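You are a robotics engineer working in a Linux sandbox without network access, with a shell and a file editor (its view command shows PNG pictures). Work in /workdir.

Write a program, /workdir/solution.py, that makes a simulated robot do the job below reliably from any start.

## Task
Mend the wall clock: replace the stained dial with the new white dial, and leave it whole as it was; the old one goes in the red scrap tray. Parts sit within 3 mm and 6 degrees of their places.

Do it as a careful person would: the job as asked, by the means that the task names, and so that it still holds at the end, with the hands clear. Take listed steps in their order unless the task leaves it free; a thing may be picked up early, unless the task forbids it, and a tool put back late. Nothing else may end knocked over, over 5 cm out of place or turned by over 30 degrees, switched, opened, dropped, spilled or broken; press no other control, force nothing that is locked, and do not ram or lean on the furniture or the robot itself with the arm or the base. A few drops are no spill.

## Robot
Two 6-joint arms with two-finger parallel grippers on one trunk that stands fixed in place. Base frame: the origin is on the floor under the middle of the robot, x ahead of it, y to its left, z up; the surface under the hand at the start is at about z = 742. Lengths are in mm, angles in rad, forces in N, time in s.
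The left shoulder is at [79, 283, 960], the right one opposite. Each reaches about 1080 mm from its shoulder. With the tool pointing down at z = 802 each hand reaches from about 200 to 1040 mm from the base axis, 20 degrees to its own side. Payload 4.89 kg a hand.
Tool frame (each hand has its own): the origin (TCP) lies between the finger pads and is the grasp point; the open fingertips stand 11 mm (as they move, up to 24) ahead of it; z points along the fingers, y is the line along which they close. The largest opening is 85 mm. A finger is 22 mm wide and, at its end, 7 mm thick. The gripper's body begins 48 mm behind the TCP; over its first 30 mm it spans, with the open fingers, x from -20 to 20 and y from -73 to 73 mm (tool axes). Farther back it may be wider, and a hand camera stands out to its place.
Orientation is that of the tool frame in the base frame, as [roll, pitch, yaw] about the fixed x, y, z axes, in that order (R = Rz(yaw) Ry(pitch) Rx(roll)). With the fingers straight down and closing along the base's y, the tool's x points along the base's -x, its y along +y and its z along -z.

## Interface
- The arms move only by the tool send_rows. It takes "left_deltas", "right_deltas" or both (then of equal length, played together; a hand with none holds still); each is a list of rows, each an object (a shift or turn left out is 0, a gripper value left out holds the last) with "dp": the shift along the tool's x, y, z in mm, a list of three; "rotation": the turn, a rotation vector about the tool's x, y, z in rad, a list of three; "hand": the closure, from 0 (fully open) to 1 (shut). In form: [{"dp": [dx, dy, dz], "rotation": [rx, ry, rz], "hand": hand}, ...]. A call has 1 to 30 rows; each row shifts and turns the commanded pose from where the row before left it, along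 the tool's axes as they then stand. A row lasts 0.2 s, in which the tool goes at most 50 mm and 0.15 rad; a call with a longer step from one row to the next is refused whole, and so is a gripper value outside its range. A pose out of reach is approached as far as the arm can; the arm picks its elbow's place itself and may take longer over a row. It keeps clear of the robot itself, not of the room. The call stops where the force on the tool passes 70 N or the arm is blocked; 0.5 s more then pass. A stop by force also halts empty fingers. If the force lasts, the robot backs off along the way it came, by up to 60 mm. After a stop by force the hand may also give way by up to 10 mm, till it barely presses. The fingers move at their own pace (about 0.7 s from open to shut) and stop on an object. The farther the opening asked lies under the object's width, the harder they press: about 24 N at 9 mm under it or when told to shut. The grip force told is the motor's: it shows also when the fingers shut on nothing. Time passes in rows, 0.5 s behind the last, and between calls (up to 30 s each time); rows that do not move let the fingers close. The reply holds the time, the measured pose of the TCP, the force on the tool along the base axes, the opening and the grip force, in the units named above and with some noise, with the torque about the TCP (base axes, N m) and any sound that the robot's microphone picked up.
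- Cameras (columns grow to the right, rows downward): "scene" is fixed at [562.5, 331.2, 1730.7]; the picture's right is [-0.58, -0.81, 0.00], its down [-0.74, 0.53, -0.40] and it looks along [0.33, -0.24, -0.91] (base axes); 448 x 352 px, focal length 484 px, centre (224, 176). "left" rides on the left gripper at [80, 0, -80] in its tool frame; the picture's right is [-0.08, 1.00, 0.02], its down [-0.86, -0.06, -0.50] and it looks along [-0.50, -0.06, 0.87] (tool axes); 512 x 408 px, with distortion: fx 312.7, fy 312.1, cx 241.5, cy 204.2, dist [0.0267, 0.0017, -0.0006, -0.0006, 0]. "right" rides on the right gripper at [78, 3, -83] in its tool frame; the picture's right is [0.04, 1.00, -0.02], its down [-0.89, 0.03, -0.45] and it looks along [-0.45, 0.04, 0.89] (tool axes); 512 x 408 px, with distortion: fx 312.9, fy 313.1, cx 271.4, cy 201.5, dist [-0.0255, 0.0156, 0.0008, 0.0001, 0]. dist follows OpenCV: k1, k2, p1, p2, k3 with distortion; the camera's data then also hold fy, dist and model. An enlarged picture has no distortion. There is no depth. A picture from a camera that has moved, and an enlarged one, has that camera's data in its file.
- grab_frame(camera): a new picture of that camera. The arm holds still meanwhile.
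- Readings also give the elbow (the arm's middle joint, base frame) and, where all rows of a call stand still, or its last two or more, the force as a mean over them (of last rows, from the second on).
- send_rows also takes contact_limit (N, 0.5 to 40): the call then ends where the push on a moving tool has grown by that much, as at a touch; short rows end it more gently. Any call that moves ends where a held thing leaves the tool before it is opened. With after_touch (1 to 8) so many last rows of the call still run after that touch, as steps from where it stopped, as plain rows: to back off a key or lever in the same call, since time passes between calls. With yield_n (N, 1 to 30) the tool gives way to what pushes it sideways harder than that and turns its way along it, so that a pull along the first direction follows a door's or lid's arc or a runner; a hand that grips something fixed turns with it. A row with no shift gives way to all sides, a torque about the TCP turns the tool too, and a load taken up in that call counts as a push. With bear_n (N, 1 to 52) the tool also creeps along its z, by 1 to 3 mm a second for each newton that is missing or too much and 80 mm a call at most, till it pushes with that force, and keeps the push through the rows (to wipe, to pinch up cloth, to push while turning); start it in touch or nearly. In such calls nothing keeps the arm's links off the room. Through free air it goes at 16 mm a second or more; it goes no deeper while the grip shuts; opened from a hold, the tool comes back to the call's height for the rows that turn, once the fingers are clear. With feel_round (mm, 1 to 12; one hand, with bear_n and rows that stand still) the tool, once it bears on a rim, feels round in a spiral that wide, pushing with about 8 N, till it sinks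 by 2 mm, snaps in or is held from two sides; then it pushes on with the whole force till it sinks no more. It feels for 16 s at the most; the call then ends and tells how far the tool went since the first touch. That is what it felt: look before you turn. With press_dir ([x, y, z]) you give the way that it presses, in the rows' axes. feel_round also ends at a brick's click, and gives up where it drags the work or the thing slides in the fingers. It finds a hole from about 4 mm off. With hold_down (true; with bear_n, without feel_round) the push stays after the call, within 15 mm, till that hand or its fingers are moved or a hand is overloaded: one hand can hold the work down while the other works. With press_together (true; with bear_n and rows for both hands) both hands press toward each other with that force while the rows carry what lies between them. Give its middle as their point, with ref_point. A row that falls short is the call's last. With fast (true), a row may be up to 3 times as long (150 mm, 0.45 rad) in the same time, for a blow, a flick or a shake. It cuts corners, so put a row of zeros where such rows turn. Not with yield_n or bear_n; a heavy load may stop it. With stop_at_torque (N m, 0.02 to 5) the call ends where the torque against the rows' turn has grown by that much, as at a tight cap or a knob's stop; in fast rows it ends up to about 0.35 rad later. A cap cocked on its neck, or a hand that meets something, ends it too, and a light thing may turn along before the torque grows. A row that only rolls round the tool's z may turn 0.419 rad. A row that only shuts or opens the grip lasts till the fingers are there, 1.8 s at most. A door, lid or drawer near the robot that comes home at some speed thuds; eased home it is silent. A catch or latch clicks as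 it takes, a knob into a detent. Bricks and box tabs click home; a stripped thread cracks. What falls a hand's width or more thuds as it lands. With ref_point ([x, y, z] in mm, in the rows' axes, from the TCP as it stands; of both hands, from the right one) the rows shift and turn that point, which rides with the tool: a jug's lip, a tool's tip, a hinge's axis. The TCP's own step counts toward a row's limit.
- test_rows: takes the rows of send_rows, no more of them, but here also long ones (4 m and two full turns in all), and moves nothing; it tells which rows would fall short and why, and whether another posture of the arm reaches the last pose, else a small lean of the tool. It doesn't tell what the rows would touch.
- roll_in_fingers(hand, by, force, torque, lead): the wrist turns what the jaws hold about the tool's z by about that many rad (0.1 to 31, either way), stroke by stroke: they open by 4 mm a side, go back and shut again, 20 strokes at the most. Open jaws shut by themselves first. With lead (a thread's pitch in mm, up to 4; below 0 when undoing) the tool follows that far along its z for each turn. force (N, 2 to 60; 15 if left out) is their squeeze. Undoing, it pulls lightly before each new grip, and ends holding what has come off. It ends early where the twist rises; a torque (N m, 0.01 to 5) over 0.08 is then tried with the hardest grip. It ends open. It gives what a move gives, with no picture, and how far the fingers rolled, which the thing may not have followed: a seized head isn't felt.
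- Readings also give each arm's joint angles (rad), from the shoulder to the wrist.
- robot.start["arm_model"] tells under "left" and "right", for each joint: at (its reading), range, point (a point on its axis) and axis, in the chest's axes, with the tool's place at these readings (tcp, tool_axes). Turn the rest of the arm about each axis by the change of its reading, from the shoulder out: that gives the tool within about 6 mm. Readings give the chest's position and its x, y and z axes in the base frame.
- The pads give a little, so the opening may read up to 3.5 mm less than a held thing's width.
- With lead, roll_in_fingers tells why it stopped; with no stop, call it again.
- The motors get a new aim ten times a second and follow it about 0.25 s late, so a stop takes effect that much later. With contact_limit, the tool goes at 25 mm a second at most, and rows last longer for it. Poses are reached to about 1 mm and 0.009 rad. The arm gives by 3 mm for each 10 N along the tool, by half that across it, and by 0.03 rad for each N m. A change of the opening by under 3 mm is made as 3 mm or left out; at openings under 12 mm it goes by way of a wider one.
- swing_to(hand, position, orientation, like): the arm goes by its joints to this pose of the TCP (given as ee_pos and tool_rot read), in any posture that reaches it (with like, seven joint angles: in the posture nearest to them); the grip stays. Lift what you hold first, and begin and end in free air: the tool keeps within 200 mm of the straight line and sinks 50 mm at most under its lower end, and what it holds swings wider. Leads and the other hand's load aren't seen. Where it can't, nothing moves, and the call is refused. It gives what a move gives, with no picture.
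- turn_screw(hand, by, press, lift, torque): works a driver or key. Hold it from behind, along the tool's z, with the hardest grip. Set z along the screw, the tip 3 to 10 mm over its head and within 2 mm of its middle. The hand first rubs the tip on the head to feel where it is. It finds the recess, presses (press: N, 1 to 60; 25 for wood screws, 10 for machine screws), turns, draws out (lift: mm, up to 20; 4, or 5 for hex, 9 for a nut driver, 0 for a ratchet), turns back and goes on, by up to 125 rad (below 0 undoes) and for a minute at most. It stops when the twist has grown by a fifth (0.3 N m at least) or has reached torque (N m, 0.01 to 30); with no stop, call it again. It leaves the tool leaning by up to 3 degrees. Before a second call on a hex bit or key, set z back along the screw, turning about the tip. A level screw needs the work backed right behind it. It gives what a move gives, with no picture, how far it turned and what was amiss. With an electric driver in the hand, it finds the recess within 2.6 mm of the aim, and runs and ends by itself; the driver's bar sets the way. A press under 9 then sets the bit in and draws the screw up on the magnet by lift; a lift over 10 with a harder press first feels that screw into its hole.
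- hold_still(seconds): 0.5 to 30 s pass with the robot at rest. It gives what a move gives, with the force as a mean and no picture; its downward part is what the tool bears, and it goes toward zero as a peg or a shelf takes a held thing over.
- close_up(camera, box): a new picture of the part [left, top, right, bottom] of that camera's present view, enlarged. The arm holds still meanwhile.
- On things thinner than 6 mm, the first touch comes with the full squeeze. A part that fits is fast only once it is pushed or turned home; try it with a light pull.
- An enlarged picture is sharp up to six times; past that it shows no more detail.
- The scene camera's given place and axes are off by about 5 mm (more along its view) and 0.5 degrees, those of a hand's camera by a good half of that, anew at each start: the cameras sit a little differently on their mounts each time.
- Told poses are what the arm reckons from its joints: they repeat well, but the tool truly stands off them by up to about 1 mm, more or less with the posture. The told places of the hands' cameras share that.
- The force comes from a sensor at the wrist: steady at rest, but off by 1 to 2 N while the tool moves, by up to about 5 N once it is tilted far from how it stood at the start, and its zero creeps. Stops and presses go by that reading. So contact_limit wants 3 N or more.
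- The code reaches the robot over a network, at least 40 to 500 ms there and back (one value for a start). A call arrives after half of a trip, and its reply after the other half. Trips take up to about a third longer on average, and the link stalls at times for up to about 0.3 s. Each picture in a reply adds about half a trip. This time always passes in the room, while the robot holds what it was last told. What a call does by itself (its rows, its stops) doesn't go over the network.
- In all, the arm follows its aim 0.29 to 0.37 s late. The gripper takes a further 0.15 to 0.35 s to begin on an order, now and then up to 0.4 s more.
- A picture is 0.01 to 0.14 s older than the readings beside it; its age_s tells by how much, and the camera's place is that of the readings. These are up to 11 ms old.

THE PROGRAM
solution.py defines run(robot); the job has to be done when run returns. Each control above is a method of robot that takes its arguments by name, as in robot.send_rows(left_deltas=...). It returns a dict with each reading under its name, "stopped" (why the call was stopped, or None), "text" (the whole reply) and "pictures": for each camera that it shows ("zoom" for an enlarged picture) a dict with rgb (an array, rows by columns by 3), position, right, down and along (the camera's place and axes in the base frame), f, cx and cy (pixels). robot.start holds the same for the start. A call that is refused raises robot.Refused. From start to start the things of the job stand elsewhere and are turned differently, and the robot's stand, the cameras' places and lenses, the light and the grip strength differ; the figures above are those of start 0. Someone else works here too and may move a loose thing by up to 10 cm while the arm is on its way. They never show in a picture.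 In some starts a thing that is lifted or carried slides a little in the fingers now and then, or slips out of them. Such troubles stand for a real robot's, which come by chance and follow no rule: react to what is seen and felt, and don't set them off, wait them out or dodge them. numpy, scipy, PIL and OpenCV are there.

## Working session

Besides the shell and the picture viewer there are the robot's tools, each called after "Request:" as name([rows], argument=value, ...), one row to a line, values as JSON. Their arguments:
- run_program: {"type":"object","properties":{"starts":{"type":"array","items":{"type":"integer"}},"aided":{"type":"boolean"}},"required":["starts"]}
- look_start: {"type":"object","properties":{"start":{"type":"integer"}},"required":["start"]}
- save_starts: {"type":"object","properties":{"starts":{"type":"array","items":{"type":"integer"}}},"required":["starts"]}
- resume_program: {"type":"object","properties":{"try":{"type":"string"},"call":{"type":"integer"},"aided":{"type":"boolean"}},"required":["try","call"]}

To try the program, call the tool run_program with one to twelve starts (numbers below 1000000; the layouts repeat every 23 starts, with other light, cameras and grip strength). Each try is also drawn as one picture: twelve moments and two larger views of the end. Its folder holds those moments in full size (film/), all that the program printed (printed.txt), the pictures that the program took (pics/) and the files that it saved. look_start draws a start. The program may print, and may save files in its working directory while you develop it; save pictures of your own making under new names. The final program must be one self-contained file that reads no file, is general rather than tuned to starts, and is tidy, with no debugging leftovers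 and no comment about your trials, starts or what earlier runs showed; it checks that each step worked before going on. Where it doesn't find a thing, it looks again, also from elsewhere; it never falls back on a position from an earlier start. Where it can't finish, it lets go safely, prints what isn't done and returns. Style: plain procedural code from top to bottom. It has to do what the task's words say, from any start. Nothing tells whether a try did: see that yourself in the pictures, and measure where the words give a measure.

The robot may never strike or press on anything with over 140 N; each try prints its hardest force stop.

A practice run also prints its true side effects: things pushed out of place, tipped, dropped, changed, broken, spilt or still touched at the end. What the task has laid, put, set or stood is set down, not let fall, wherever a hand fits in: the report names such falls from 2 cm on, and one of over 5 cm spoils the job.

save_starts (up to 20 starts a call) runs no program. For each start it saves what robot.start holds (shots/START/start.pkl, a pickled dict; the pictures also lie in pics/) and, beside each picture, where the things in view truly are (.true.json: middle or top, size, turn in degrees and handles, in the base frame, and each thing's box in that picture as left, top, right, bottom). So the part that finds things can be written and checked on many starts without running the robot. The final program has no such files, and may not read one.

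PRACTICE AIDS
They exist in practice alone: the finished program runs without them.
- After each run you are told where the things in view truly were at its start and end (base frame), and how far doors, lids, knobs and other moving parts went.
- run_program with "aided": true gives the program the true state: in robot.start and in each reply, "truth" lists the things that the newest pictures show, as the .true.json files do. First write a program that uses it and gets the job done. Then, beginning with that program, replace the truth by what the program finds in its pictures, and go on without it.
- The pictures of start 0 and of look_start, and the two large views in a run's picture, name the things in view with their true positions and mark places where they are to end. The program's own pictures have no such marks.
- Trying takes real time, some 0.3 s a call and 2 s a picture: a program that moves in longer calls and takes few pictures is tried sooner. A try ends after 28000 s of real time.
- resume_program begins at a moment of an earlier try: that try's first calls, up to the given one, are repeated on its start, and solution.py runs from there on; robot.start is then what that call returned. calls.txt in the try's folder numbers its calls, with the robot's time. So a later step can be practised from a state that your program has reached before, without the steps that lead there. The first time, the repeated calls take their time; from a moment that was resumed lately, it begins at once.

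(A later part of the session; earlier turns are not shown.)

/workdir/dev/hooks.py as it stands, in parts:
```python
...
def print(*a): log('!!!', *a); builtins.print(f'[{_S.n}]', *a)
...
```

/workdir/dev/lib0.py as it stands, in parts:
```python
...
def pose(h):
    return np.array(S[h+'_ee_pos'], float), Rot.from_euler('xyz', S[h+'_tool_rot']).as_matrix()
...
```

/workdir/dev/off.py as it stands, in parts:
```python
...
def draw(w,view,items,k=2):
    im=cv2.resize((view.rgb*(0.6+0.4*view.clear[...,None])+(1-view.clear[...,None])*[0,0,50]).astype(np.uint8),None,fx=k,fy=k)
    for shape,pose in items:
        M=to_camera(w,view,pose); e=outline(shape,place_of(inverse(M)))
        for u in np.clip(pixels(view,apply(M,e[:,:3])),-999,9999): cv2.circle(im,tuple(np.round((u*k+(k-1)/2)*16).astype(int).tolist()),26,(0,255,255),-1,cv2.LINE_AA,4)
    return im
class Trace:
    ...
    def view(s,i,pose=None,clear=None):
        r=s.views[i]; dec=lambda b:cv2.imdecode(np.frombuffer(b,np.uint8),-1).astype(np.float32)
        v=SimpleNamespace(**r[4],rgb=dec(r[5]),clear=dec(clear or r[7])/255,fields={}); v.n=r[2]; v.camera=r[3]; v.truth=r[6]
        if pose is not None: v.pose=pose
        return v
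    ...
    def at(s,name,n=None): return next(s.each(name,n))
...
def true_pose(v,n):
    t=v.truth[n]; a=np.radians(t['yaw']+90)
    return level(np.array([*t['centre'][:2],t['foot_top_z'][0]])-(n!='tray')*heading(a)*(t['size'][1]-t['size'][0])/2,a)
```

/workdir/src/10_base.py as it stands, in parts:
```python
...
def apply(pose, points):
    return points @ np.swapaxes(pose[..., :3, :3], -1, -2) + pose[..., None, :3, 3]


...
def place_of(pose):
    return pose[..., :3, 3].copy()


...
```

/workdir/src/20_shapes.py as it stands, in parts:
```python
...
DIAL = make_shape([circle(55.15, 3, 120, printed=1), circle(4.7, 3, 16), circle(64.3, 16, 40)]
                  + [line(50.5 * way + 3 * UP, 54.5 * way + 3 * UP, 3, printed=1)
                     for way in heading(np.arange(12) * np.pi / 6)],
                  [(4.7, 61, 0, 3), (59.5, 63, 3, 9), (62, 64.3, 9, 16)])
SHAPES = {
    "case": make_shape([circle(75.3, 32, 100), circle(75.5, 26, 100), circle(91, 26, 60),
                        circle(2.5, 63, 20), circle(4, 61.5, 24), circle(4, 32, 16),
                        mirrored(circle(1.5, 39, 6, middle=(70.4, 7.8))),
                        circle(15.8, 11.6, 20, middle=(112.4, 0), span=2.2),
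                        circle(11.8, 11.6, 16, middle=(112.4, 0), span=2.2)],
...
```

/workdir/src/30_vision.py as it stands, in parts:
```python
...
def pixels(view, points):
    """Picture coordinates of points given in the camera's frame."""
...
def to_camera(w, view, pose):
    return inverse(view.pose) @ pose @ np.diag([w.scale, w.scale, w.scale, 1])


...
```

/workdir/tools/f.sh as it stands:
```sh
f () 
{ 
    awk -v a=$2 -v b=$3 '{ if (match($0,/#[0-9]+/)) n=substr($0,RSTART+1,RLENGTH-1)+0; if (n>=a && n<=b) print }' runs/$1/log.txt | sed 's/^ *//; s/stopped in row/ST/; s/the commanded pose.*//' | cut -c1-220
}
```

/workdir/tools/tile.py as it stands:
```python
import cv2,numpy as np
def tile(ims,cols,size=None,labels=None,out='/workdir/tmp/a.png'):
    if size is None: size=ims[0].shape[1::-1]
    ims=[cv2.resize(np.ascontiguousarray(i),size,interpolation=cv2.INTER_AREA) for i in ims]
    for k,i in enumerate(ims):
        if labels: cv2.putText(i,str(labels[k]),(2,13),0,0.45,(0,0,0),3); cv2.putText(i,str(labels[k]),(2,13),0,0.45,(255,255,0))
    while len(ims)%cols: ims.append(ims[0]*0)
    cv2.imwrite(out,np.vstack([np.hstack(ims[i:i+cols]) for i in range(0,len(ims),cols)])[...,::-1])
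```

Request:
run_program(starts=[0,1,2,4], aided=true)

```text
start 0: the program ran to its end; ended at 540 s after 303 calls; force stops 0; side effects: none; picture: runs/009_start0/film.png
truly, at the start (base frame, mm): clock case middle [869.0, 41.0, 775.0], turned -99.0 degrees; white dial middle [885.0, -181.0, 750.0], turned 91.0 degrees; hour hand middle [852.0, 30.0, 784.0], turned 171.0 degrees; minute hand middle [878.0, 40.0, 794.0], turned -99.0 degrees; brass hand cap middle [854.0, 44.0, 808.0], turned -99.0 degrees; cream bezel middle [854.0, 44.0, 786.0], turned -99.0 degrees; stained dial middle [859.0, 43.0, 784.0], turned -99.0 degrees; scrap top [914.0, 304.0, 746.0], turned -104.0 degrees; red scrap tray middle [914.0, 304.0, 755.0], turned -104.0 degrees; green paint sample middle [648.0, -467.0, 761.0], turned -127.0 degrees
truly, at the end (base frame, mm): clock case middle [877.0, 19.0, 775.0], turned -101.0 degrees; white dial middle [866.0, 22.0, 787.0], turned -92.0 degrees; hour hand middle [685.0, 31.0, 747.0], turned 169.0 degrees; minute hand middle [736.0, -128.0, 747.0], turned -101.0 degrees; brass hand cap middle [711.0, -52.0, 750.0], turned -100.0 degrees; cream bezel middle [688.0, 200.0, 759.0], turned -99.0 degrees; stained dial middle [924.0, 317.0, 754.0], turned -54.0 degrees; scrap top [914.0, 304.0, 746.0], turned -104.0 degrees; green paint sample middle [648.0, -467.0, 761.0], turned -127.0 degrees
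[35] bezel pop at 3.0 heard: pop
[65] cap pop at 3.0 heard: pop
[161] white dial: the white dial did not go down to its seat
[188] white dial: the white dial did not go down to its seat
[214] white dial: the white dial does not sit true
[237] white dial: the white dial does not sit true
[258] white dial: the white dial does not sit true
[281] white dial: the white dial does not sit true
[302] white dial: the white dial does not sit true
[302] Stopped: the white dial could not be brought to the clock. Not done: white dial to the clock, hour hand to the clock, minute hand to the clock, cap to the clock, bezel to the clock

start 1: the program ran to its end; ended at 420 s after 208 calls; force stops 0; side effects: ck bezel is still touched; picture: runs/009_start1/film.png
truly, at the start (base frame, mm): clock case middle [904.0, 160.0, 774.0], turned -110.0 degrees; white dial middle [896.0, 497.0, 749.0], turned 150.0 degrees; hour hand middle [885.0, 151.0, 782.0], turned 160.0 degrees; minute hand middle [912.0, 157.0, 793.0], turned -110.0 degrees; brass hand cap middle [890.0, 165.0, 806.0], turned -110.0 degrees; cream bezel middle [890.0, 165.0, 785.0], turned -110.0 degrees; stained dial middle [894.0, 163.0, 782.0], turned -110.0 degrees; scrap top [875.0, -155.0, 745.0], turned -85.0 degrees; green paint sample middle [764.0, -296.0, 760.0], turned -60.0 degrees; red scrap tray middle [875.0, -155.0, 753.0], turned -85.0 degrees
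truly, at the end (base frame, mm): clock case middle [897.0, 140.0, 774.0], turned -110.0 degrees; white dial middle [896.0, 497.0, 749.0], turned 150.0 degrees; hour hand middle [878.0, 132.0, 782.0], turned 160.0 degrees; minute hand middle [904.0, 137.0, 793.0], turned -110.0 degrees; brass hand cap middle [882.0, 145.0, 806.0], turned -110.0 degrees; cream bezel middle [431.0, 348.0, 1035.0], turned -108.0 degrees; stained dial middle [887.0, 144.0, 782.0], turned -110.0 degrees; scrap top [875.0, -155.0, 745.0], turned -85.0 degrees; green paint sample middle [764.0, -296.0, 760.0], turned -60.0 degrees
[32] bezel pop at 1.5 heard: pop
[34] bezel: the arm fell short
[72] bezel pop at 21.0 
[74] bezel: the arm fell short
[114] bezel pop at 21.0 
[116] bezel: the arm fell short
[137] bezel: the fingers did not meet the clock
[159] bezel: the fingers did not meet the clock
[184] bezel: the fingers did not meet the clock
[206] bezel: the fingers did not meet the clock
[206] Stopped: the bezel could not be brought to the bench. Not done: bezel to the bench, cap to the bench, minute hand to the bench, hour hand to the bench, stained dial to the tray, white dial to the clock, hour hand to the clock, minute hand to the clock, cap to the clock, bezel to the clock

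start 2: the program ran to its end; ended at 296 s after 121 calls; force stops 0; side effects: none; picture: runs/009_start2/film.png
truly, at the start (base frame, mm): clock case middle [835.0, -49.0, 777.0], turned -99.0 degrees; white dial middle [767.0, -277.0, 755.0], turned 170.0 degrees; hour hand middle [819.0, -60.0, 786.0], turned 171.0 degrees; minute hand middle [843.0, -50.0, 795.0], turned -99.0 degrees; brass hand cap middle [821.0, -47.0, 808.0], turned -99.0 degrees; cream bezel middle [821.0, -47.0, 788.0], turned -99.0 degrees; stained dial middle [825.0, -48.0, 786.0], turned -99.0 degrees; scrap top [943.0, 232.0, 751.0], turned -94.0 degrees; green paint sample middle [617.0, -455.0, 769.0], turned -136.0 degrees; fern stamp middle [723.0, -507.0, 759.0], turned -64.0 degrees
truly, at the end (base frame, mm): clock case middle [834.0, -49.0, 777.0], turned -98.0 degrees; white dial middle [767.0, -277.0, 755.0], turned 170.0 degrees; minute hand middle [842.0, -50.0, 795.0], turned -99.0 degrees; brass hand cap middle [820.0, -47.0, 808.0], turned -98.0 degrees; cream bezel middle [793.0, -9.0, 791.0], turned -89.0 degrees; stained dial middle [825.0, -47.0, 786.0], turned -99.0 degrees; scrap top [943.0, 232.0, 751.0], turned -94.0 degrees; green paint sample middle [617.0, -455.0, 769.0], turned -136.0 degrees
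[37] bezel pop at 4.5 heard: pop
[39] bezel: the arm fell short
[53] bezel: the bezel was not found
[65] bezel: the bezel was not found
[84] bezel: the bezel was not found
[96] bezel: the bezel was not found
[108] bezel: the bezel was not found
[120] bezel: the bezel was not found
[120] Stopped: the bezel could not be brought to the bench. Not done: bezel to the bench, cap to the bench, minute hand to the bench, hour hand to the bench, stained dial to the tray, white dial to the clock, hour hand to the clock, minute hand to the clock, cap to the clock, bezel to the clock

start 4: the program ran to its end; ended at 533 s after 279 calls; force stops 0; side effects: ck bezel is still touched; picture: runs/009_start4/film.png
truly, at the start (base frame, mm): clock case middle [856.0, 131.0, 772.0], turned -82.0 degrees; white dial middle [905.0, -155.0, 747.0], turned 100.0 degrees; hour hand middle [843.0, 115.0, 781.0], turned -172.0 degrees; minute hand middle [864.0, 132.0, 792.0], turned -82.0 degrees; brass hand cap middle [841.0, 129.0, 806.0], turned -82.0 degrees; cream bezel middle [841.0, 129.0, 783.0], turned -82.0 degrees; stained dial middle [845.0, 129.0, 781.0], turned -82.0 degrees; scrap top [909.0, 462.0, 743.0], turned -98.0 degrees
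truly, at the end (base frame, mm): clock case middle [851.0, 116.0, 772.0], turned -80.0 degrees; white dial middle [905.0, -155.0, 747.0], turned 100.0 degrees; hour hand middle [839.0, 99.0, 781.0], turned -166.0 degrees; minute hand middle [859.0, 118.0, 792.0], turned -77.0 degrees; brass hand cap middle [836.0, 113.0, 806.0], turned -80.0 degrees; cream bezel middle [429.0, 193.0, 1034.0], turned -91.0 degrees; stained dial middle [841.0, 113.0, 781.0], turned -79.0 degrees; scrap top [909.0, 462.0, 743.0], turned -98.0 degrees; green paint sample middle [749.0, -346.0, 760.0], turned -74.0 degrees
[34] bezel pop at 6.0 heard: pop
[36] bezel: the arm fell short
[76] bezel pop at 21.0 
[78] bezel: the arm fell short
[116] bezel pop at 21.0 
[118] bezel: the arm fell short
[156] bezel pop at 21.0 
[158] bezel: the arm fell short
[198] bezel pop at 21.0 
[200] bezel: the arm fell short
[237] bezel pop at 21.0 
[239] bezel: the arm fell short
[276] bezel pop at 21.0 
[277] bezel: the arm fell short
[277] Stopped: the bezel could not be brought to the bench. Not done: bezel to the bench, cap to the bench, minute hand to the bench, hour hand to the bench, stained dial to the tray, white dial to the clock, hour hand to the clock, minute hand to the clock, cap to the clock, bezel to the clock
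```

```bash
cd /workdir && . tools/f.sh; f 009_start0 26 41;  f 009_start0 57 70; echo; f 009_start1 25 37; echo; f 009_start2 27 42; echo; f 009_start4 24 38
```

```text
#26 t=44 r 17r  p=[853.5, -82.8, 897.2] F=[0.8, -0.1, 1.1] gap=0.0/19  
#27 t=48 r 14r  p=[853.3, 32.2, 854.3] F=[0.8, 0.4, 1.2] gap=0.0/19  
#28 t=49 r 4r {'contact_limit': 5} p=[853.2, 32.4, 845.7] F=[1.6, -0.3, 0.6] gap=0.0/19  
#29 t=50 r 2r  p=[854.6, 31.1, 845.8] F=[1.2, -0.4, 1.2] gap=0.0/19  
#30 t=51 r 2r  p=[854.6, 31.1, 845.9] F=[1.1, -0.7, 1.3] gap=0.0/20  
#31 t=52 r 2r  p=[854.2, 32.2, 845.8] F=[0.8, -0.6, 0.3] gap=0.0/20  
#32 t=55 r 15r {'contact_limit': 4} p=[854.3, 32.3, 838.1] F=[1.3, 0.5, 1.4] gap=0.0/14 ST 13 (right hand): the force on the tool changed by as much as was asked; 
#33 t=58 r 12r {'bear_n': 45, 'hold_down': True} p=[854.4, 31.7, 837.4] F=[-9.2, -0.3, 45.7] gap=0.0/14  
#34 t=60 l 4r  p=[852.1, 120.1, 813.0] F=[3.8, -0.5, -0.7] gap=26.4/24 otherF=[-9.7, -0.9, 46.2] [854.5, 31.7, 837.4]  
#35 t=62 l 4r  p=[852.2, 120.5, 816.5] F=[0.0, -0.3, -1.2] gap=26.4/24 otherF=[-9.1, -0.3, 45.4] [854.5, 31.7, 837.5]  ['heard: pop']
!!! bezel pop at 3.0 heard: pop
#36 t=65 r 10r  p=[854.7, 33.1, 838.5] F=[-0.5, 0.5, 18.1] gap=0.0/14  
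#37 t=68 r 10r  p=[854.3, -80.7, 877.8] F=[0.9, 0.4, 1.4] gap=0.0/19  
#38 t=72 r 17r  p=[430.0, -270.0, 1061.8] F=[-0.4, -0.1, 0.5] gap=0.0/20  
#39 t=76 l 12r  p=[852.6, 119.9, 859.6] F=[0.5, -0.3, -2.3] gap=26.4/24  
-- line_up
#40 t=77 l 2r  p=[852.4, 120.4, 873.9] F=[0.1, 0.2, -2.0] gap=26.4/24  
#41 t=80 l 12r  p=[686.5, 277.2, 832.2] F=[0.3, 0.1, -1.5] gap=26.4/24  
search [0.2s]   v14 n=3213 mark 0.67
measure_grip [0.2s] bezel at [687.96 200.35 788.07] yaw -8.9 tilt 0.0  ERR [-0.04 -0.65  0.07] yaw -0.9 truetilt 0 intool [ -0.03 -77.08  43.51]
-- set_down
#57 t=110 r 14r  p=[872.5, -6.4, 817.6] F=[0.9, -1.7, 1.2] gap=0.0/19  
#58 t=112 r 4r {'contact_limit': 5} p=[872.5, -6.7, 809.4] F=[1.7, -0.7, 0.9] gap=0.0/20  
#59 t=113 r 2r  p=[873.3, -7.5, 809.6] F=[1.6, -0.8, 1.4] gap=0.0/19  
#60 t=114 r 2r  p=[872.9, -6.2, 809.4] F=[1.1, -0.6, 1.2] gap=0.0/19  
#61 t=115 r 2r  p=[873.2, -7.5, 809.6] F=[1.5, -0.7, 1.3] gap=0.0/20  
#62 t=118 r 15r {'contact_limit': 4} p=[873.2, -7.6, 802.2] F=[0.7, -1.0, 2.3] gap=0.0/15 ST 12 (right hand): the force on the tool changed by as much as was asked; 
#63 t=121 r 12r {'bear_n': 45, 'hold_down': True} p=[873.9, -7.7, 801.4] F=[-10.8, -2.2, 44.9] gap=0.0/14  
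#64 t=123 l 4r  p=[852.5, 47.6, 827.6] F=[4.3, -1.3, -1.8] gap=16.3/24 otherF=[-10.6, -2.3, 45.2] [874.0, -7.7, 801.4]  
#65 t=124 l 4r  p=[852.0, 47.9, 831.3] F=[3.1, -2.5, -0.9] gap=16.3/24 otherF=[-9.7, -1.9, 44.8] [874.1, -7.7, 801.4]  ['heard: pop']
!!! cap pop at 3.0 heard: pop
#66 t=127 r 10r  p=[874.1, -7.1, 801.9] F=[4.1, -0.5, 13.6] gap=0.0/14  
#67 t=130 r 10r  p=[900.7, -113.0, 846.6] F=[0.3, -0.7, 1.2] gap=0.0/20  
#68 t=134 r 15r  p=[429.6, -268.0, 1062.3] F=[0.4, 0.5, 1.0] gap=0.0/19  
#69 t=135 l 5r  p=[852.4, 47.9, 843.3] F=[-0.2, -1.4, -0.4] gap=16.3/24  
-- line_up
#70 t=138 l 10r  p=[710.1, -47.5, 813.7] F=[0.0, 0.4, -0.2] gap=16.3/24  
search [0.2s]   v18 n=819 mark 0.81
measure_grip [0.2s] cap at [714.36 -57.48 787.27] yaw 0.3 tilt 34.5  ERR [ 1.36 -4.48  6.27] yaw 10.3 truetilt 34 intool [-3.17  0.03 28.51]

#25 t=48 r 14r  p=[885.8, 152.3, 852.1] F=[-2.2, -1.0, 0.8] gap=0.0/44  
#26 t=49 r 4r {'contact_limit': 5} p=[885.9, 151.9, 844.4] F=[-2.2, -0.6, 1.3] gap=0.0/44  
#27 t=50 r 2r  p=[886.0, 153.4, 844.4] F=[-2.5, -1.2, 1.3] gap=0.0/45  
#28 t=52 r 2r  p=[885.6, 152.2, 844.0] F=[-2.3, -0.7, 0.8] gap=0.0/44  
#29 t=53 r 2r  p=[885.7, 152.2, 844.1] F=[-2.6, -0.4, 0.9] gap=0.0/44  
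#30 t=56 r 15r {'contact_limit': 4} p=[885.7, 152.2, 837.7] F=[-2.0, -0.7, 2.0] gap=0.0/44 ST 12 (right hand): the force on the tool changed by as much as was asked; 
#31 t=59 r 12r {'bear_n': 45, 'hold_down': True} p=[885.3, 151.4, 836.8] F=[-10.0, -5.4, 44.1] gap=0.0/45  
#32 t=61 l 4r  p=[900.3, 238.6, 813.9] F=[2.1, 0.5, -1.1] gap=26.5/55 otherF=[-9.1, -4.9, 44.0] [885.3, 151.4, 836.8]  ['heard: pop']
!!! bezel pop at 1.5 heard: pop
#33 t=63 r 9r  p=[885.9, 152.5, 837.6] F=[-6.1, -4.7, 21.8] gap=0.0/45  
#34 t=66 r 10r  p=[856.5, 45.2, 873.1] F=[-2.3, -0.5, 0.7] gap=0.0/44  
!!! bezel: the arm fell short
-- line_up
#35 t=71 r 19r  p=[430.4, -269.8, 1062.7] F=[0.4, 0.6, 0.3] gap=0.0/44  
#36 t=73 l 5r  p=[901.2, 238.8, 873.5] F=[-0.3, -0.1, -1.1] gap=26.5/54  
#37 t=76 l 12r  p=[784.2, 431.1, 830.5] F=[-0.1, -0.3, -0.8] gap=26.5/55  
search [0.2s]   v14 n=3213 mark 0.60
measure_grip [0.2s] bezel at [771.5  356.22 786.34] yaw -19.6 tilt 0.5  ERR [-0.5   0.22  0.34] yaw 0.4 truetilt 1 intool [ -0.29 -75.87  43.69]
-- set_down

#27 t=53 r 2r  p=[822.5, -118.6, 813.5] F=[0.7, -1.9, 0.4] gap=24.8/42  
-- pull_off
#28 t=57 l 16r  p=[828.2, 97.9, 880.7] F=[1.0, 0.0, 0.2] gap=0.0/34  
#29 t=60 l 13r  p=[827.9, -2.4, 822.1] F=[0.4, 0.9, -0.4] gap=0.0/33  
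#30 t=62 l 4r {'contact_limit': 5} p=[828.3, -2.4, 814.8] F=[-0.5, 0.2, 0.5] gap=0.0/33  
#31 t=64 l 2r  p=[828.4, -2.5, 812.9] F=[0.3, 0.5, 0.0] gap=0.0/33  
#32 t=65 l 2r  p=[827.4, -2.5, 812.9] F=[0.0, 0.5, 0.5] gap=0.0/33  
#33 t=68 l 15r {'contact_limit': 4} p=[827.6, -2.6, 805.8] F=[0.8, -0.1, 0.8] gap=0.0/32 ST 12 (left hand): the force on the tool changed by as much as was asked; 
#34 t=72 l 12r {'bear_n': 45, 'hold_down': True} p=[828.0, -2.4, 805.0] F=[-9.8, 2.4, 45.1] gap=0.0/31 otherF=[4.9, 1.2, -0.3] [822.2, -118.6, 813.4]  
#35 t=74 r 4r  p=[822.1, -118.6, 813.4] F=[4.4, 0.9, -1.3] gap=24.8/42 otherF=[-9.5, 2.9, 45.4] [828.1, -2.4, 804.9]  
#36 t=75 r 4r  p=[822.0, -118.6, 813.4] F=[6.0, 2.0, -5.3] gap=24.8/42 otherF=[-9.3, 2.2, 45.4] [828.2, -2.4, 804.9]  
#37 t=77 r 4r  p=[821.9, -117.5, 817.9] F=[0.9, 2.9, -2.3] gap=24.8/42 otherF=[-8.8, 2.0, 45.3] [828.3, -2.5, 805.0]  ['heard: pop']
!!! bezel pop at 4.5 heard: pop
#38 t=80 l 9r  p=[828.7, -2.9, 805.4] F=[0.1, -1.7, 18.8] gap=0.0/32  
#39 t=83 l 9r  p=[827.6, 96.2, 855.1] F=[0.1, 0.6, 0.4] gap=0.0/33  
!!! bezel: the arm fell short
plan_move [0.6s] right -> bench [ 916.   -376.    746.41] grip [24.3  66.75 41.7 ] lean 0.00
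#40 t=88 l 16r  p=[430.4, 270.2, 1062.4] F=[-0.2, -0.5, 0.1] gap=0.0/33  
#41 t=89 r 4r  p=[822.3, -118.8, 851.7] F=[0.2, 0.5, -1.6] gap=24.8/42  
#42 t=92 r 10r  p=[695.0, 109.1, 842.5] F=[0.3, -0.1, -0.3] gap=38.8/0  
search [0.1s]   v14 n=29 mark -0.03
search [0.2s]   v14 n=3313 mark 0.16
track_clock [0.3s] False case at [821.23 -47.35 746.51] yaw -9.1 tilt 0.0  ERR [ 1.09 -0.3  -0.49] yaw -1.1 truetilt 0

#24 t=40 l 2r  p=[843.6, 207.2, 811.0] F=[-0.1, -2.0, 0.9] gap=26.8/42  
-- pull_off
#25 t=44 r 17r  p=[841.5, 0.9, 894.7] F=[-0.2, -1.9, 0.1] gap=0.0/34  
#26 t=48 r 14r  p=[841.9, 116.1, 851.0] F=[-0.5, -2.2, 0.4] gap=0.0/34  
#27 t=49 r 4r {'contact_limit': 5} p=[842.0, 115.9, 843.4] F=[0.4, -2.4, 0.6] gap=0.0/34  
#28 t=50 r 2r  p=[840.8, 116.9, 844.2] F=[0.5, -1.4, 0.3] gap=0.0/34  
#29 t=53 r 15r {'contact_limit': 4} p=[840.9, 116.7, 837.2] F=[0.2, -1.9, 1.5] gap=0.0/34 ST 11 (right hand): the force on the tool changed by as much as was asked; 
#30 t=56 r 12r {'bear_n': 45, 'hold_down': True} p=[840.6, 116.2, 836.3] F=[-8.7, -6.1, 45.4] gap=0.0/32 otherF=[5.2, 0.7, -0.2] [843.4, 207.2, 811.0]  
#31 t=58 l 4r  p=[843.4, 207.2, 811.0] F=[4.9, 0.8, -0.3] gap=26.8/42 otherF=[-8.7, -5.9, 45.2] [840.7, 116.2, 836.3]  
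#32 t=60 l 4r  p=[843.3, 207.2, 811.0] F=[5.7, -0.2, -2.5] gap=26.8/42 otherF=[-8.8, -6.0, 45.7] [840.7, 116.2, 836.3]  
#33 t=61 l 4r  p=[843.1, 207.2, 811.1] F=[6.4, -0.2, -4.2] gap=26.8/42 otherF=[-9.3, -6.6, 46.0] [840.7, 116.2, 836.3]  
#34 t=64 l 4r  p=[843.3, 207.3, 817.3] F=[0.0, 0.3, -2.0] gap=26.8/42 otherF=[-8.0, -5.7, 44.7] [840.7, 116.2, 836.3]  ['heard: pop']
!!! bezel pop at 6.0 heard: pop
#35 t=66 r 9r  p=[841.1, 117.2, 837.1] F=[-4.4, -3.7, 20.2] gap=0.0/32  
#36 t=69 r 10r  p=[840.3, 5.2, 874.7] F=[0.1, -2.0, 0.2] gap=0.0/34  
!!! bezel: the arm fell short
-- line_up
#37 t=73 r 17r  p=[429.7, -270.1, 1062.8] F=[0.0, -0.4, 0.2] gap=0.0/34  
#38 t=76 l 5r  p=[844.1, 206.5, 874.2] F=[0.7, -0.4, -1.7] gap=26.8/42  
```

```bash
cd /workdir && . tools/f.sh; f 009_start0 70 82 | grep -v search; echo ...; f 009_start0 136 216 | grep -v 'search\|read_noon' | cut -c1-200
```

```text
#70 t=138 l 10r  p=[710.1, -47.5, 813.7] F=[0.0, 0.4, -0.2] gap=16.3/24  
measure_grip [0.2s] cap at [714.36 -57.48 787.27] yaw 0.3 tilt 34.5  ERR [ 1.36 -4.48  6.27] yaw 10.3 truetilt 34 intool [-3.17  0.03 28.51]
#73 t=140 l 7r  p=[713.2, -56.8, 814.3] F=[1.0, 0.3, -1.5] gap=16.3/24  
measure_grip [0.1s] cap at [711.95 -51.37 786.34] yaw -8.6 tilt 0.0  ERR [-0.05 -0.37 -0.66] yaw 1.4 truetilt 0 intool [-3.11  0.08 28.42]
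-- set_down
#76 t=142 l 2r  p=[713.5, -57.3, 809.3] F=[1.6, 0.5, -0.9] gap=16.3/24  
#77 t=145 l 11r {'contact_limit': 4} p=[713.0, -57.6, 773.9] F=[0.9, 0.9, -0.7] gap=16.3/24  
#78 t=147 l 13r {'contact_limit': 3} p=[712.8, -57.5, 769.6] F=[0.9, 0.6, -0.7] gap=16.3/24 ST 10 (left hand): the force on the tool changed by as much as was asked; 
#79 t=149 l 2r  p=[712.8, -57.5, 769.6] F=[0.9, 0.6, -1.5] gap=30.4/0  
#80 t=151 l 9r  p=[714.2, -60.7, 824.4] F=[0.5, 0.8, -1.7] gap=30.4/0  
find_lying [0.2s] True cap at [711.61 -52.18 741.21] yaw -8.6 tilt 0.0  ERR [ 0.61 -0.18 -0.79] yaw 1.4 truetilt 0
===== minute hand -> bench   (call 82, t=151.4)
plan_move [0.1s] left -> bench [ 712.   -124.    741.78] grip [-0.   -0.   25.43] lean 0.00
...
#137 t=242 l 3r  p=[918.3, 244.9, 814.6] F=[0.8, 0.5, -2.9] gap=2.7/19  
#138 t=245 l 11r {'contact_limit': 4} p=[918.9, 245.0, 779.0] F=[0.7, 0.8, -3.3] gap=2.7/19  
#139 t=248 l 13r {'contact_limit': 3} p=[919.0, 245.0, 775.7] F=[0.3, 0.9, -0.7] gap=2.7/19 ST 8 (left hand): the force on the tool changed by as much as was asked; 
#140 t=249 l 2r  p=[919.0, 245.0, 775.7] F=[0.7, 0.9, -1.1] gap=12.8/0  
#141 t=252 l 9r  p=[918.4, 242.4, 830.1] F=[1.4, 0.8, -2.2] gap=12.8/0  
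find_lying [0.2s] True stained dial at [920.35 314.18 746.39] yaw 36.2 tilt 0.0  ERR [0.4  0.12 0.39] yaw 0.2 truetilt 0
===== white dial -> clock   (call 142, t=251.6)
plan_move [0.0s] right -> clock [862.79  21.22 775.32] grip [ 56.92 -39.64  30.39] lean 0.44
#143 t=256 l 14r  p=[430.2, 270.8, 1063.7] F=[-0.1, 0.7, -0.9] gap=12.8/0  
#144 t=259 r 14r  p=[834.2, -142.3, 826.2] F=[-1.2, 0.7, 0.5] gap=12.8/0  
find_lying [0.2s] True white dial at [ 889.03 -181.85  741.6 ] yaw -179.4 tilt 0.0  ERR [-0.97 -0.94 -0.4 ] yaw -0.4 truetilt 0
#146 t=261 r 6r  p=[832.0, -143.4, 792.0] F=[-1.5, -0.2, 1.4] gap=12.8/0  
#147 t=262 r 2r  p=[831.7, -142.0, 791.9] F=[-1.4, 0.2, 1.4] gap=12.8/0  
#148 t=263 r 2r  p=[832.0, -143.3, 791.9] F=[-0.8, 0.5, 0.9] gap=12.8/0  
#149 t=264 r 2r  p=[831.0, -142.5, 791.7] F=[-0.9, 0.5, 0.8] gap=12.8/0  
#150 t=267 r 7r {'contact_limit': 5} p=[831.4, -142.5, 771.4] F=[-1.2, 0.5, 0.7] gap=12.8/0  
#151 t=268 r 2r  p=[831.4, -142.5, 771.3] F=[-1.8, 0.7, -0.1] gap=3.2/20  
#152 t=270 r 6r  p=[832.2, -142.5, 791.9] F=[-1.5, 1.3, -1.1] gap=3.6/20  
-- line_up
#153 t=272 r 3r  p=[832.0, -142.7, 810.2] F=[-1.3, 0.1, -1.6] gap=3.6/20  
#154 t=278 r 29r  p=[912.5, -28.1, 862.0] F=[1.2, 0.2, -0.8] gap=3.6/20  
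measure_grip [0.2s] white dial at [865.54  20.96 828.06] yaw -10.9 tilt 3.1  ERR [ 1.45 -1.    3.06] yaw 0.1 truetilt 3 intool [-12.38 -60.4   44.1 ]
track_clock [0.0s] True case at [863.56  19.65 741.78] yaw -10.3 tilt 0.0  ERR [ 0.78 -2.3  -0.22] yaw 0.7 truetilt 0
-- mount
#156 t=280 r 3r  p=[912.9, -29.3, 857.4] F=[1.5, -0.3, -0.6] gap=3.6/20  
#157 t=282 r 6r {'contact_limit': 6} p=[913.1, -29.2, 840.8] F=[0.9, 0.4, -0.2] gap=3.6/20  
#158 t=283 r 2r  p=[912.9, -29.9, 841.2] F=[1.5, -0.3, -0.4] gap=3.6/20  
#159 t=284 r 2r  p=[913.6, -29.1, 840.7] F=[1.0, 0.1, -1.3] gap=3.6/20  
#160 t=285 r 2r  p=[912.3, -29.3, 841.1] F=[1.4, 0.2, -0.8] gap=3.6/20  
#161 t=289 r 22r {'contact_limit': 7} p=[913.2, -28.8, 821.8] F=[1.6, 2.5, 2.2] gap=4.1/21 ST 17 (right hand): the force on the tool changed by as much as was asked; 
!!! white dial: the white dial did not go down to its seat
-- line_up
#162 t=290 r 3r  p=[912.9, -30.2, 850.4] F=[1.1, -0.4, -0.7] gap=3.6/20  
#163 t=293 r 11r  p=[918.5, -247.2, 818.7] F=[1.1, 0.1, -0.8] gap=3.6/19  
measure_grip [0.2s] white dial at [ 870.16 -197.75  787.36] yaw -10.5 tilt 0.6  ERR [ 1.09 -0.62  0.36] yaw -0.5 truetilt 1 intool [-11.88 -60.56  44.24]
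-- set_down
#165 t=295 r 2r  p=[918.6, -246.7, 813.7] F=[0.4, 0.4, -0.9] gap=3.6/20  
#166 t=298 r 11r {'contact_limit': 4} p=[919.2, -247.1, 777.8] F=[1.1, -0.1, -0.8] gap=3.6/20  
#167 t=300 r 13r {'contact_limit': 3} p=[919.1, -247.8, 772.1] F=[0.5, 0.4, 0.5] gap=3.6/20 ST 11 (right hand): the force on the tool changed by as much as was asked; 
#168 t=302 r 2r  p=[918.2, -247.3, 771.9] F=[0.9, 0.1, 0.5] gap=12.8/0  
#169 t=304 r 9r  p=[917.7, -252.2, 825.8] F=[0.8, -0.1, 0.3] gap=12.8/0  
find_lying [0.2s] True white dial at [ 870.52 -199.03  741.38] yaw -10.6 tilt 0.0  ERR [ 0.45  0.1  -0.62] yaw -0.6 truetilt 0
plan_move [0.0s] left -> clock [863.56  19.65 775.31] grip [-69.12   5.87  30.39] lean 0.44
#171 t=310 r 22r  p=[430.8, -268.9, 1063.2] F=[0.9, 0.5, 0.0] gap=12.8/0  
#172 t=314 l 18r  p=[802.5, -180.6, 826.1] F=[-0.1, -0.1, 0.0] gap=12.8/0  
find_lying [0.2s] True white dial at [ 870.09 -199.07  742.12] yaw -10.4 tilt 0.0  ERR [0.01 0.06 0.12] yaw -0.4 truetilt 0
#174 t=316 l 6r  p=[802.8, -180.9, 792.1] F=[0.1, -0.5, -0.2] gap=12.8/0  
#175 t=317 l 2r  p=[802.7, -180.9, 792.2] F=[-0.2, -0.2, -0.1] gap=12.8/0  
#176 t=318 l 2r  p=[802.7, -180.9, 792.2] F=[-0.1, -0.4, 0.1] gap=12.8/0  
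#177 t=320 l 2r  p=[804.2, -180.5, 793.3] F=[0.1, -1.0, -0.4] gap=12.8/0  
#178 t=322 l 7r {'contact_limit': 5} p=[804.1, -180.4, 772.9] F=[0.0, -0.4, 0.3] gap=12.8/0  
#179 t=323 l 2r  p=[804.0, -180.4, 772.7] F=[-0.2, -0.5, 0.1] gap=4.4/22  
#180 t=325 l 6r  p=[803.6, -180.7, 792.5] F=[0.1, -0.4, -1.7] gap=4.4/21  
-- line_up
#181 t=326 l 3r  p=[804.2, -181.2, 820.2] F=[-0.1, -0.2, -1.1] gap=4.4/22  
#182 t=329 l 11r  p=[797.4, 38.5, 864.0] F=[-0.6, -0.6, -1.4] gap=4.4/21  
measure_grip [0.2s] white dial at [864.19  18.67 833.66] yaw -11.3 tilt 1.1  ERR [ 0.1  -0.28  0.66] yaw -0.3 truetilt 1 intool [-10.47 -61.89  42.15]
track_clock [0.1s] True case at [860.71  20.51 741.78] yaw -9.9 tilt 0.0  ERR [-2.07 -1.45 -0.22] yaw 1.1 truetilt 0
-- mount
#184 t=331 l 3r  p=[794.0, 38.1, 860.3] F=[0.1, -0.6, -2.0] gap=3.6/20  
#185 t=333 l 6r {'contact_limit': 6} p=[794.2, 38.1, 843.0] F=[0.2, 0.4, -1.1] gap=3.6/21  
#186 t=334 l 2r  p=[793.9, 38.2, 841.5] F=[0.2, -0.4, -1.3] gap=3.6/20  
#187 t=339 l 22r {'contact_limit': 7} p=[794.0, 38.1, 809.8] F=[0.0, -1.0, 0.5] gap=3.6/21  
#188 t=341 l 9r {'contact_limit': 3} p=[793.9, 38.0, 809.7] F=[0.6, -1.0, 0.9] gap=3.6/20 ST 5 (left hand): the force on the tool changed by as much as was asked; 
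!!! white dial: the white dial did not go down to its seat
-- line_up
#189 t=343 l 4r  p=[794.3, 38.0, 852.2] F=[0.2, -0.4, -1.7] gap=3.6/21  
#190 t=345 l 10r  p=[801.2, -164.3, 817.0] F=[0.0, 0.2, -1.6] gap=3.6/20  
measure_grip [0.2s] white dial at [ 868.23 -177.28  775.39] yaw -8.2 tilt 7.5  ERR [-0.83 -0.06 13.39] yaw 0.8 truetilt 7 intool [-21.15 -59.5   48.79]
-- set_down
#192 t=347 l 3r  p=[798.3, -165.0, 815.8] F=[0.2, -0.6, -1.1] gap=3.6/20  
#193 t=350 l 11r {'contact_limit': 4} p=[798.2, -165.1, 779.4] F=[0.1, -0.3, -0.6] gap=3.6/20  
#194 t=352 l 13r {'contact_limit': 3} p=[798.1, -165.3, 776.6] F=[0.1, -1.3, 0.5] gap=3.6/20 ST 9 (left hand): the force on the tool changed by as much as was asked; 
#195 t=354 l 2r  p=[798.1, -165.3, 776.6] F=[0.1, -0.7, 0.2] gap=12.8/0  
#196 t=356 l 9r  p=[796.6, -158.9, 829.6] F=[-0.2, -0.1, -0.1] gap=12.8/0  
find_lying [0.2s] True white dial at [ 867.88 -184.15  742.21] yaw -10.4 tilt 0.0  ERR [-0.2  -0.02  0.21] yaw -0.4 truetilt 0
plan_move [0.0s] left -> clock [860.71  20.51 775.31] grip [-67.48  14.64  29.8 ] lean 0.28
#198 t=358 l 6r  p=[804.4, -157.7, 826.2] F=[-0.2, -0.3, -0.3] gap=12.8/0  
find_lying [0.2s] True white dial at [ 867.93 -184.2   742.13] yaw -10.4 tilt 0.0  ERR [-0.15 -0.07  0.13] yaw -0.4 truetilt 0
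#200 t=361 l 6r  p=[804.6, -157.7, 792.0] F=[0.8, -0.5, -0.2] gap=12.8/0  
#201 t=363 l 7r {'contact_limit': 5} p=[804.9, -157.8, 772.1] F=[0.0, -0.1, -0.5] gap=12.8/0  
#202 t=364 l 2r  p=[804.9, -157.8, 772.0] F=[0.2, -0.1, -0.5] gap=2.4/19  
#203 t=366 l 6r  p=[804.6, -157.6, 791.3] F=[0.4, 0.3, -1.5] gap=2.4/19  
-- line_up
#204 t=368 l 3r  p=[804.7, -157.8, 818.6] F=[1.3, -0.1, -2.0] gap=2.4/19  
#205 t=370 l 10r  p=[798.1, 45.6, 861.6] F=[0.3, -0.9, -1.7] gap=2.4/19  
measure_grip [0.2s] white dial at [861.44  20.12 828.7 ] yaw -9.4 tilt 2.4  ERR [ 0.38 -0.66  3.7 ] yaw -0.4 truetilt 2 intool [ -7.32 -60.74  44.24]
track_clock [0.1s] True case at [861.94  19.99 741.78] yaw -8.3 tilt 0.0  ERR [ 0.16 -1.97 -0.22] yaw 2.7 truetilt 0
-- mount
#207 t=372 l 3r  p=[797.7, 43.7, 856.4] F=[-0.1, -0.3, -1.6] gap=2.4/19  
#208 t=374 l 5r {'contact_limit': 6} p=[798.0, 43.6, 840.5] F=[0.3, -0.7, -1.8] gap=2.4/19  
#209 t=375 l 2r  p=[797.0, 44.0, 840.4] F=[0.0, -0.1, -1.3] gap=2.4/19  
#210 t=380 l 22r {'contact_limit': 7} p=[796.8, 44.2, 807.8] F=[1.7, 2.6, -0.8] gap=2.4/19  
#211 t=382 l 9r {'contact_limit': 3} p=[796.6, 44.3, 805.2] F=[1.3, 2.8, 0.1] gap=2.4/19  
#212 t=384 l 2r  p=[796.3, 44.1, 804.0] F=[0.6, -0.8, -0.7] gap=12.8/0  
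#213 t=386 l 9r  p=[794.9, 46.8, 859.3] F=[0.0, -0.9, -1.0] gap=12.8/0  
track_clock [0.1s] True case at [862.57  21.21 741.77] yaw -7.1 tilt 0.0  ERR [ 0.79 -0.75 -0.23] yaw 3.9 truetilt 0
!!! white dial: the white dial does not sit true
plan_move [0.0s] left -> clock [862.57  21.21 775.29] grip [-0.   68.69 28.22] lean 0.19
#215 t=390 l 13r  p=[869.3, 89.7, 861.8] F=[0.0, -0.3, -0.7] gap=12.8/0  
track_clock [0.1s] True case at [862.61  21.33 741.78] yaw -7.2 tilt 0.0  ERR [ 0.83 -0.62 -0.22] yaw 3.8 truetilt 0
```

```bash
cd /workdir/dev && cat > t3.py <<'E'
from off import *
T=Trace('009_start0'); ims=[];L=[]
for n in (155,183,206,214):
    w,views=T.at('track_clock',n); v=views[0]
    ims.append(draw(w,v,[(SHAPES['case'],true_pose(v,'case')),(DIAL,w.pose['white dial'])])); L.append(n)
tile(ims,2,(768,612),L)
E
python3 t3.py
```

```text
(no output)
```

View /workdir/tmp/a.png

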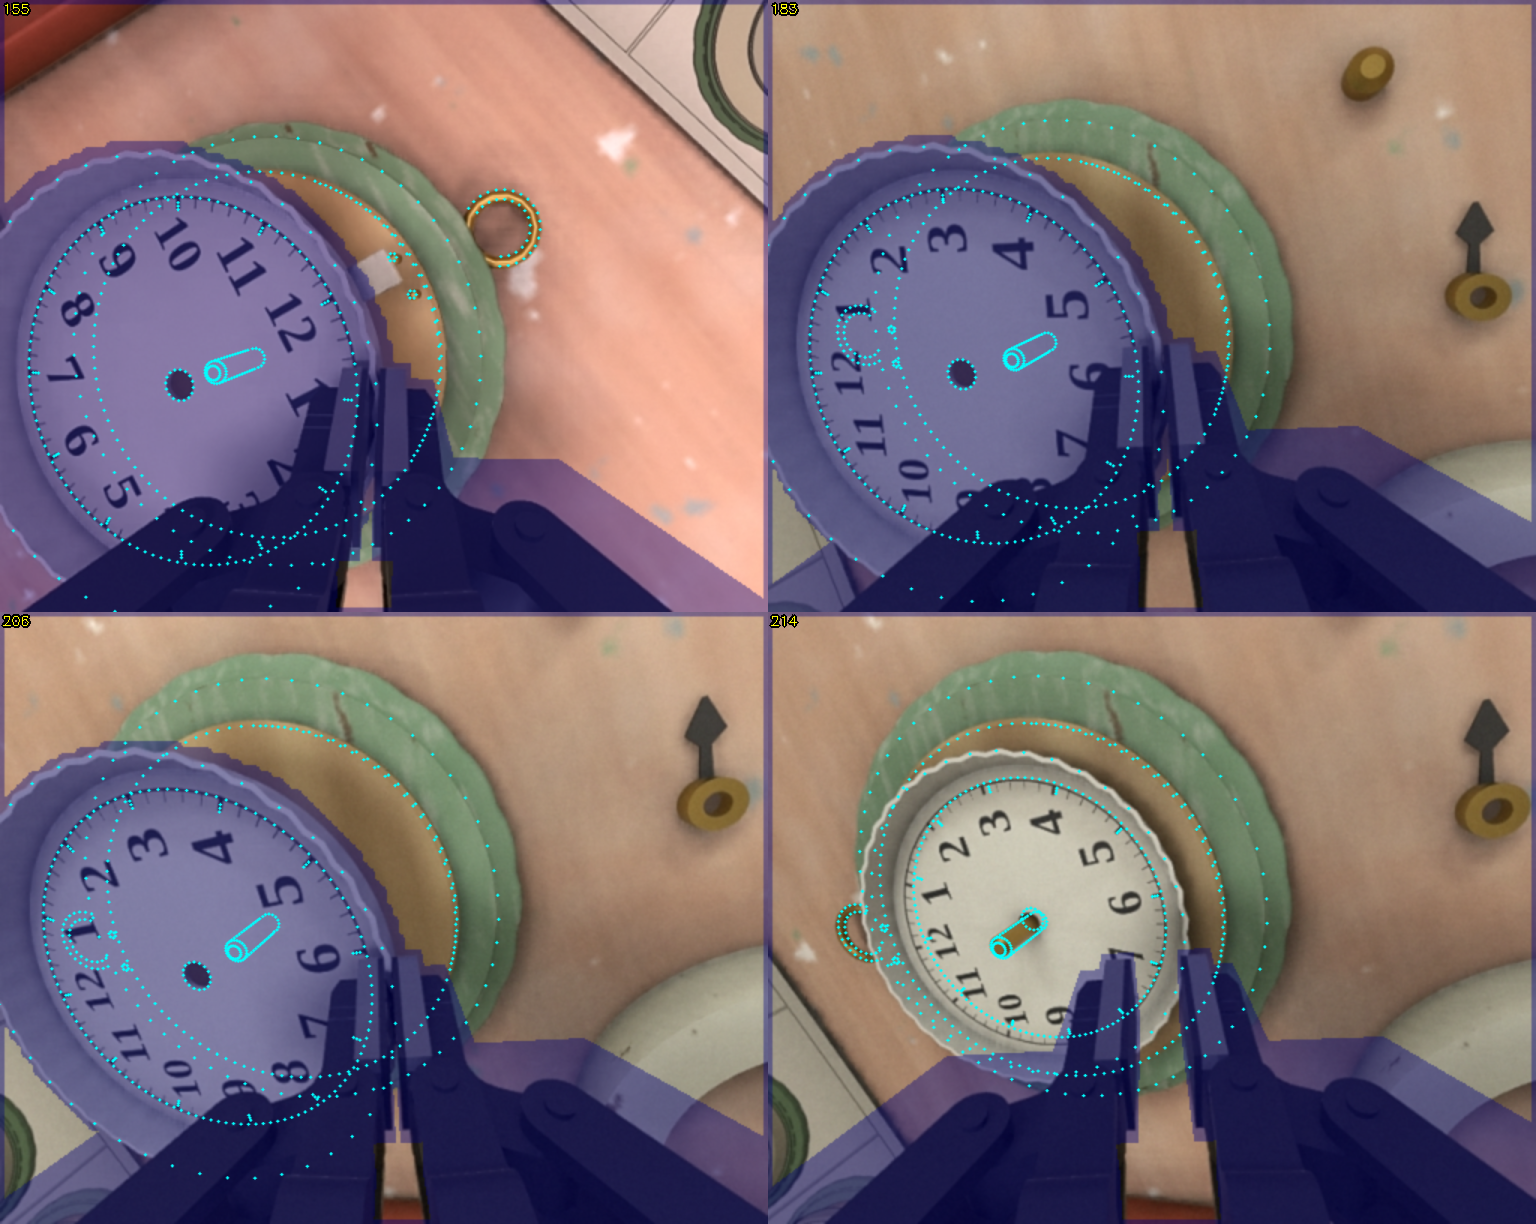

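```bash
cd /workdir/dev && cat > t3.py <<'E'
from off import *
ims=[];L=[]
for run in ('009_start0','008_start2','008_start4'):
  T=Trace(run)
  w=T.at('plan_move')[0]
  for i,r in T.views.items():
    if 'case' not in r[6] or r[3]=='scene' or i<5: continue
    v=T.view(i); v.pose=v.told@w.tweak[v.camera]; P=true_pose(v,'case')
    u=pixels(v,apply(to_camera(w,v,P),np.array([[95,0,22.]])))[0]
    d=np.linalg.norm(place_of(v.pose)-place_of(P))
    if not(60<u[0]<450 and 60<u[1]<300) or d>330 or v.fx>400: continue
    im=draw(w,v,[(SHAPES['case'],P)],3); x,y=(u*3).astype(int)
    ims.append(im[y-170:y+170,x-170:x+170]); L.append(f'{run} v{i} n{v.n}')
print(len(ims))
tile(ims[:4]+ims[-8:],4,(340,340),L[:4]+L[-8:])
E
python3 t3.py
```

```text
34
```

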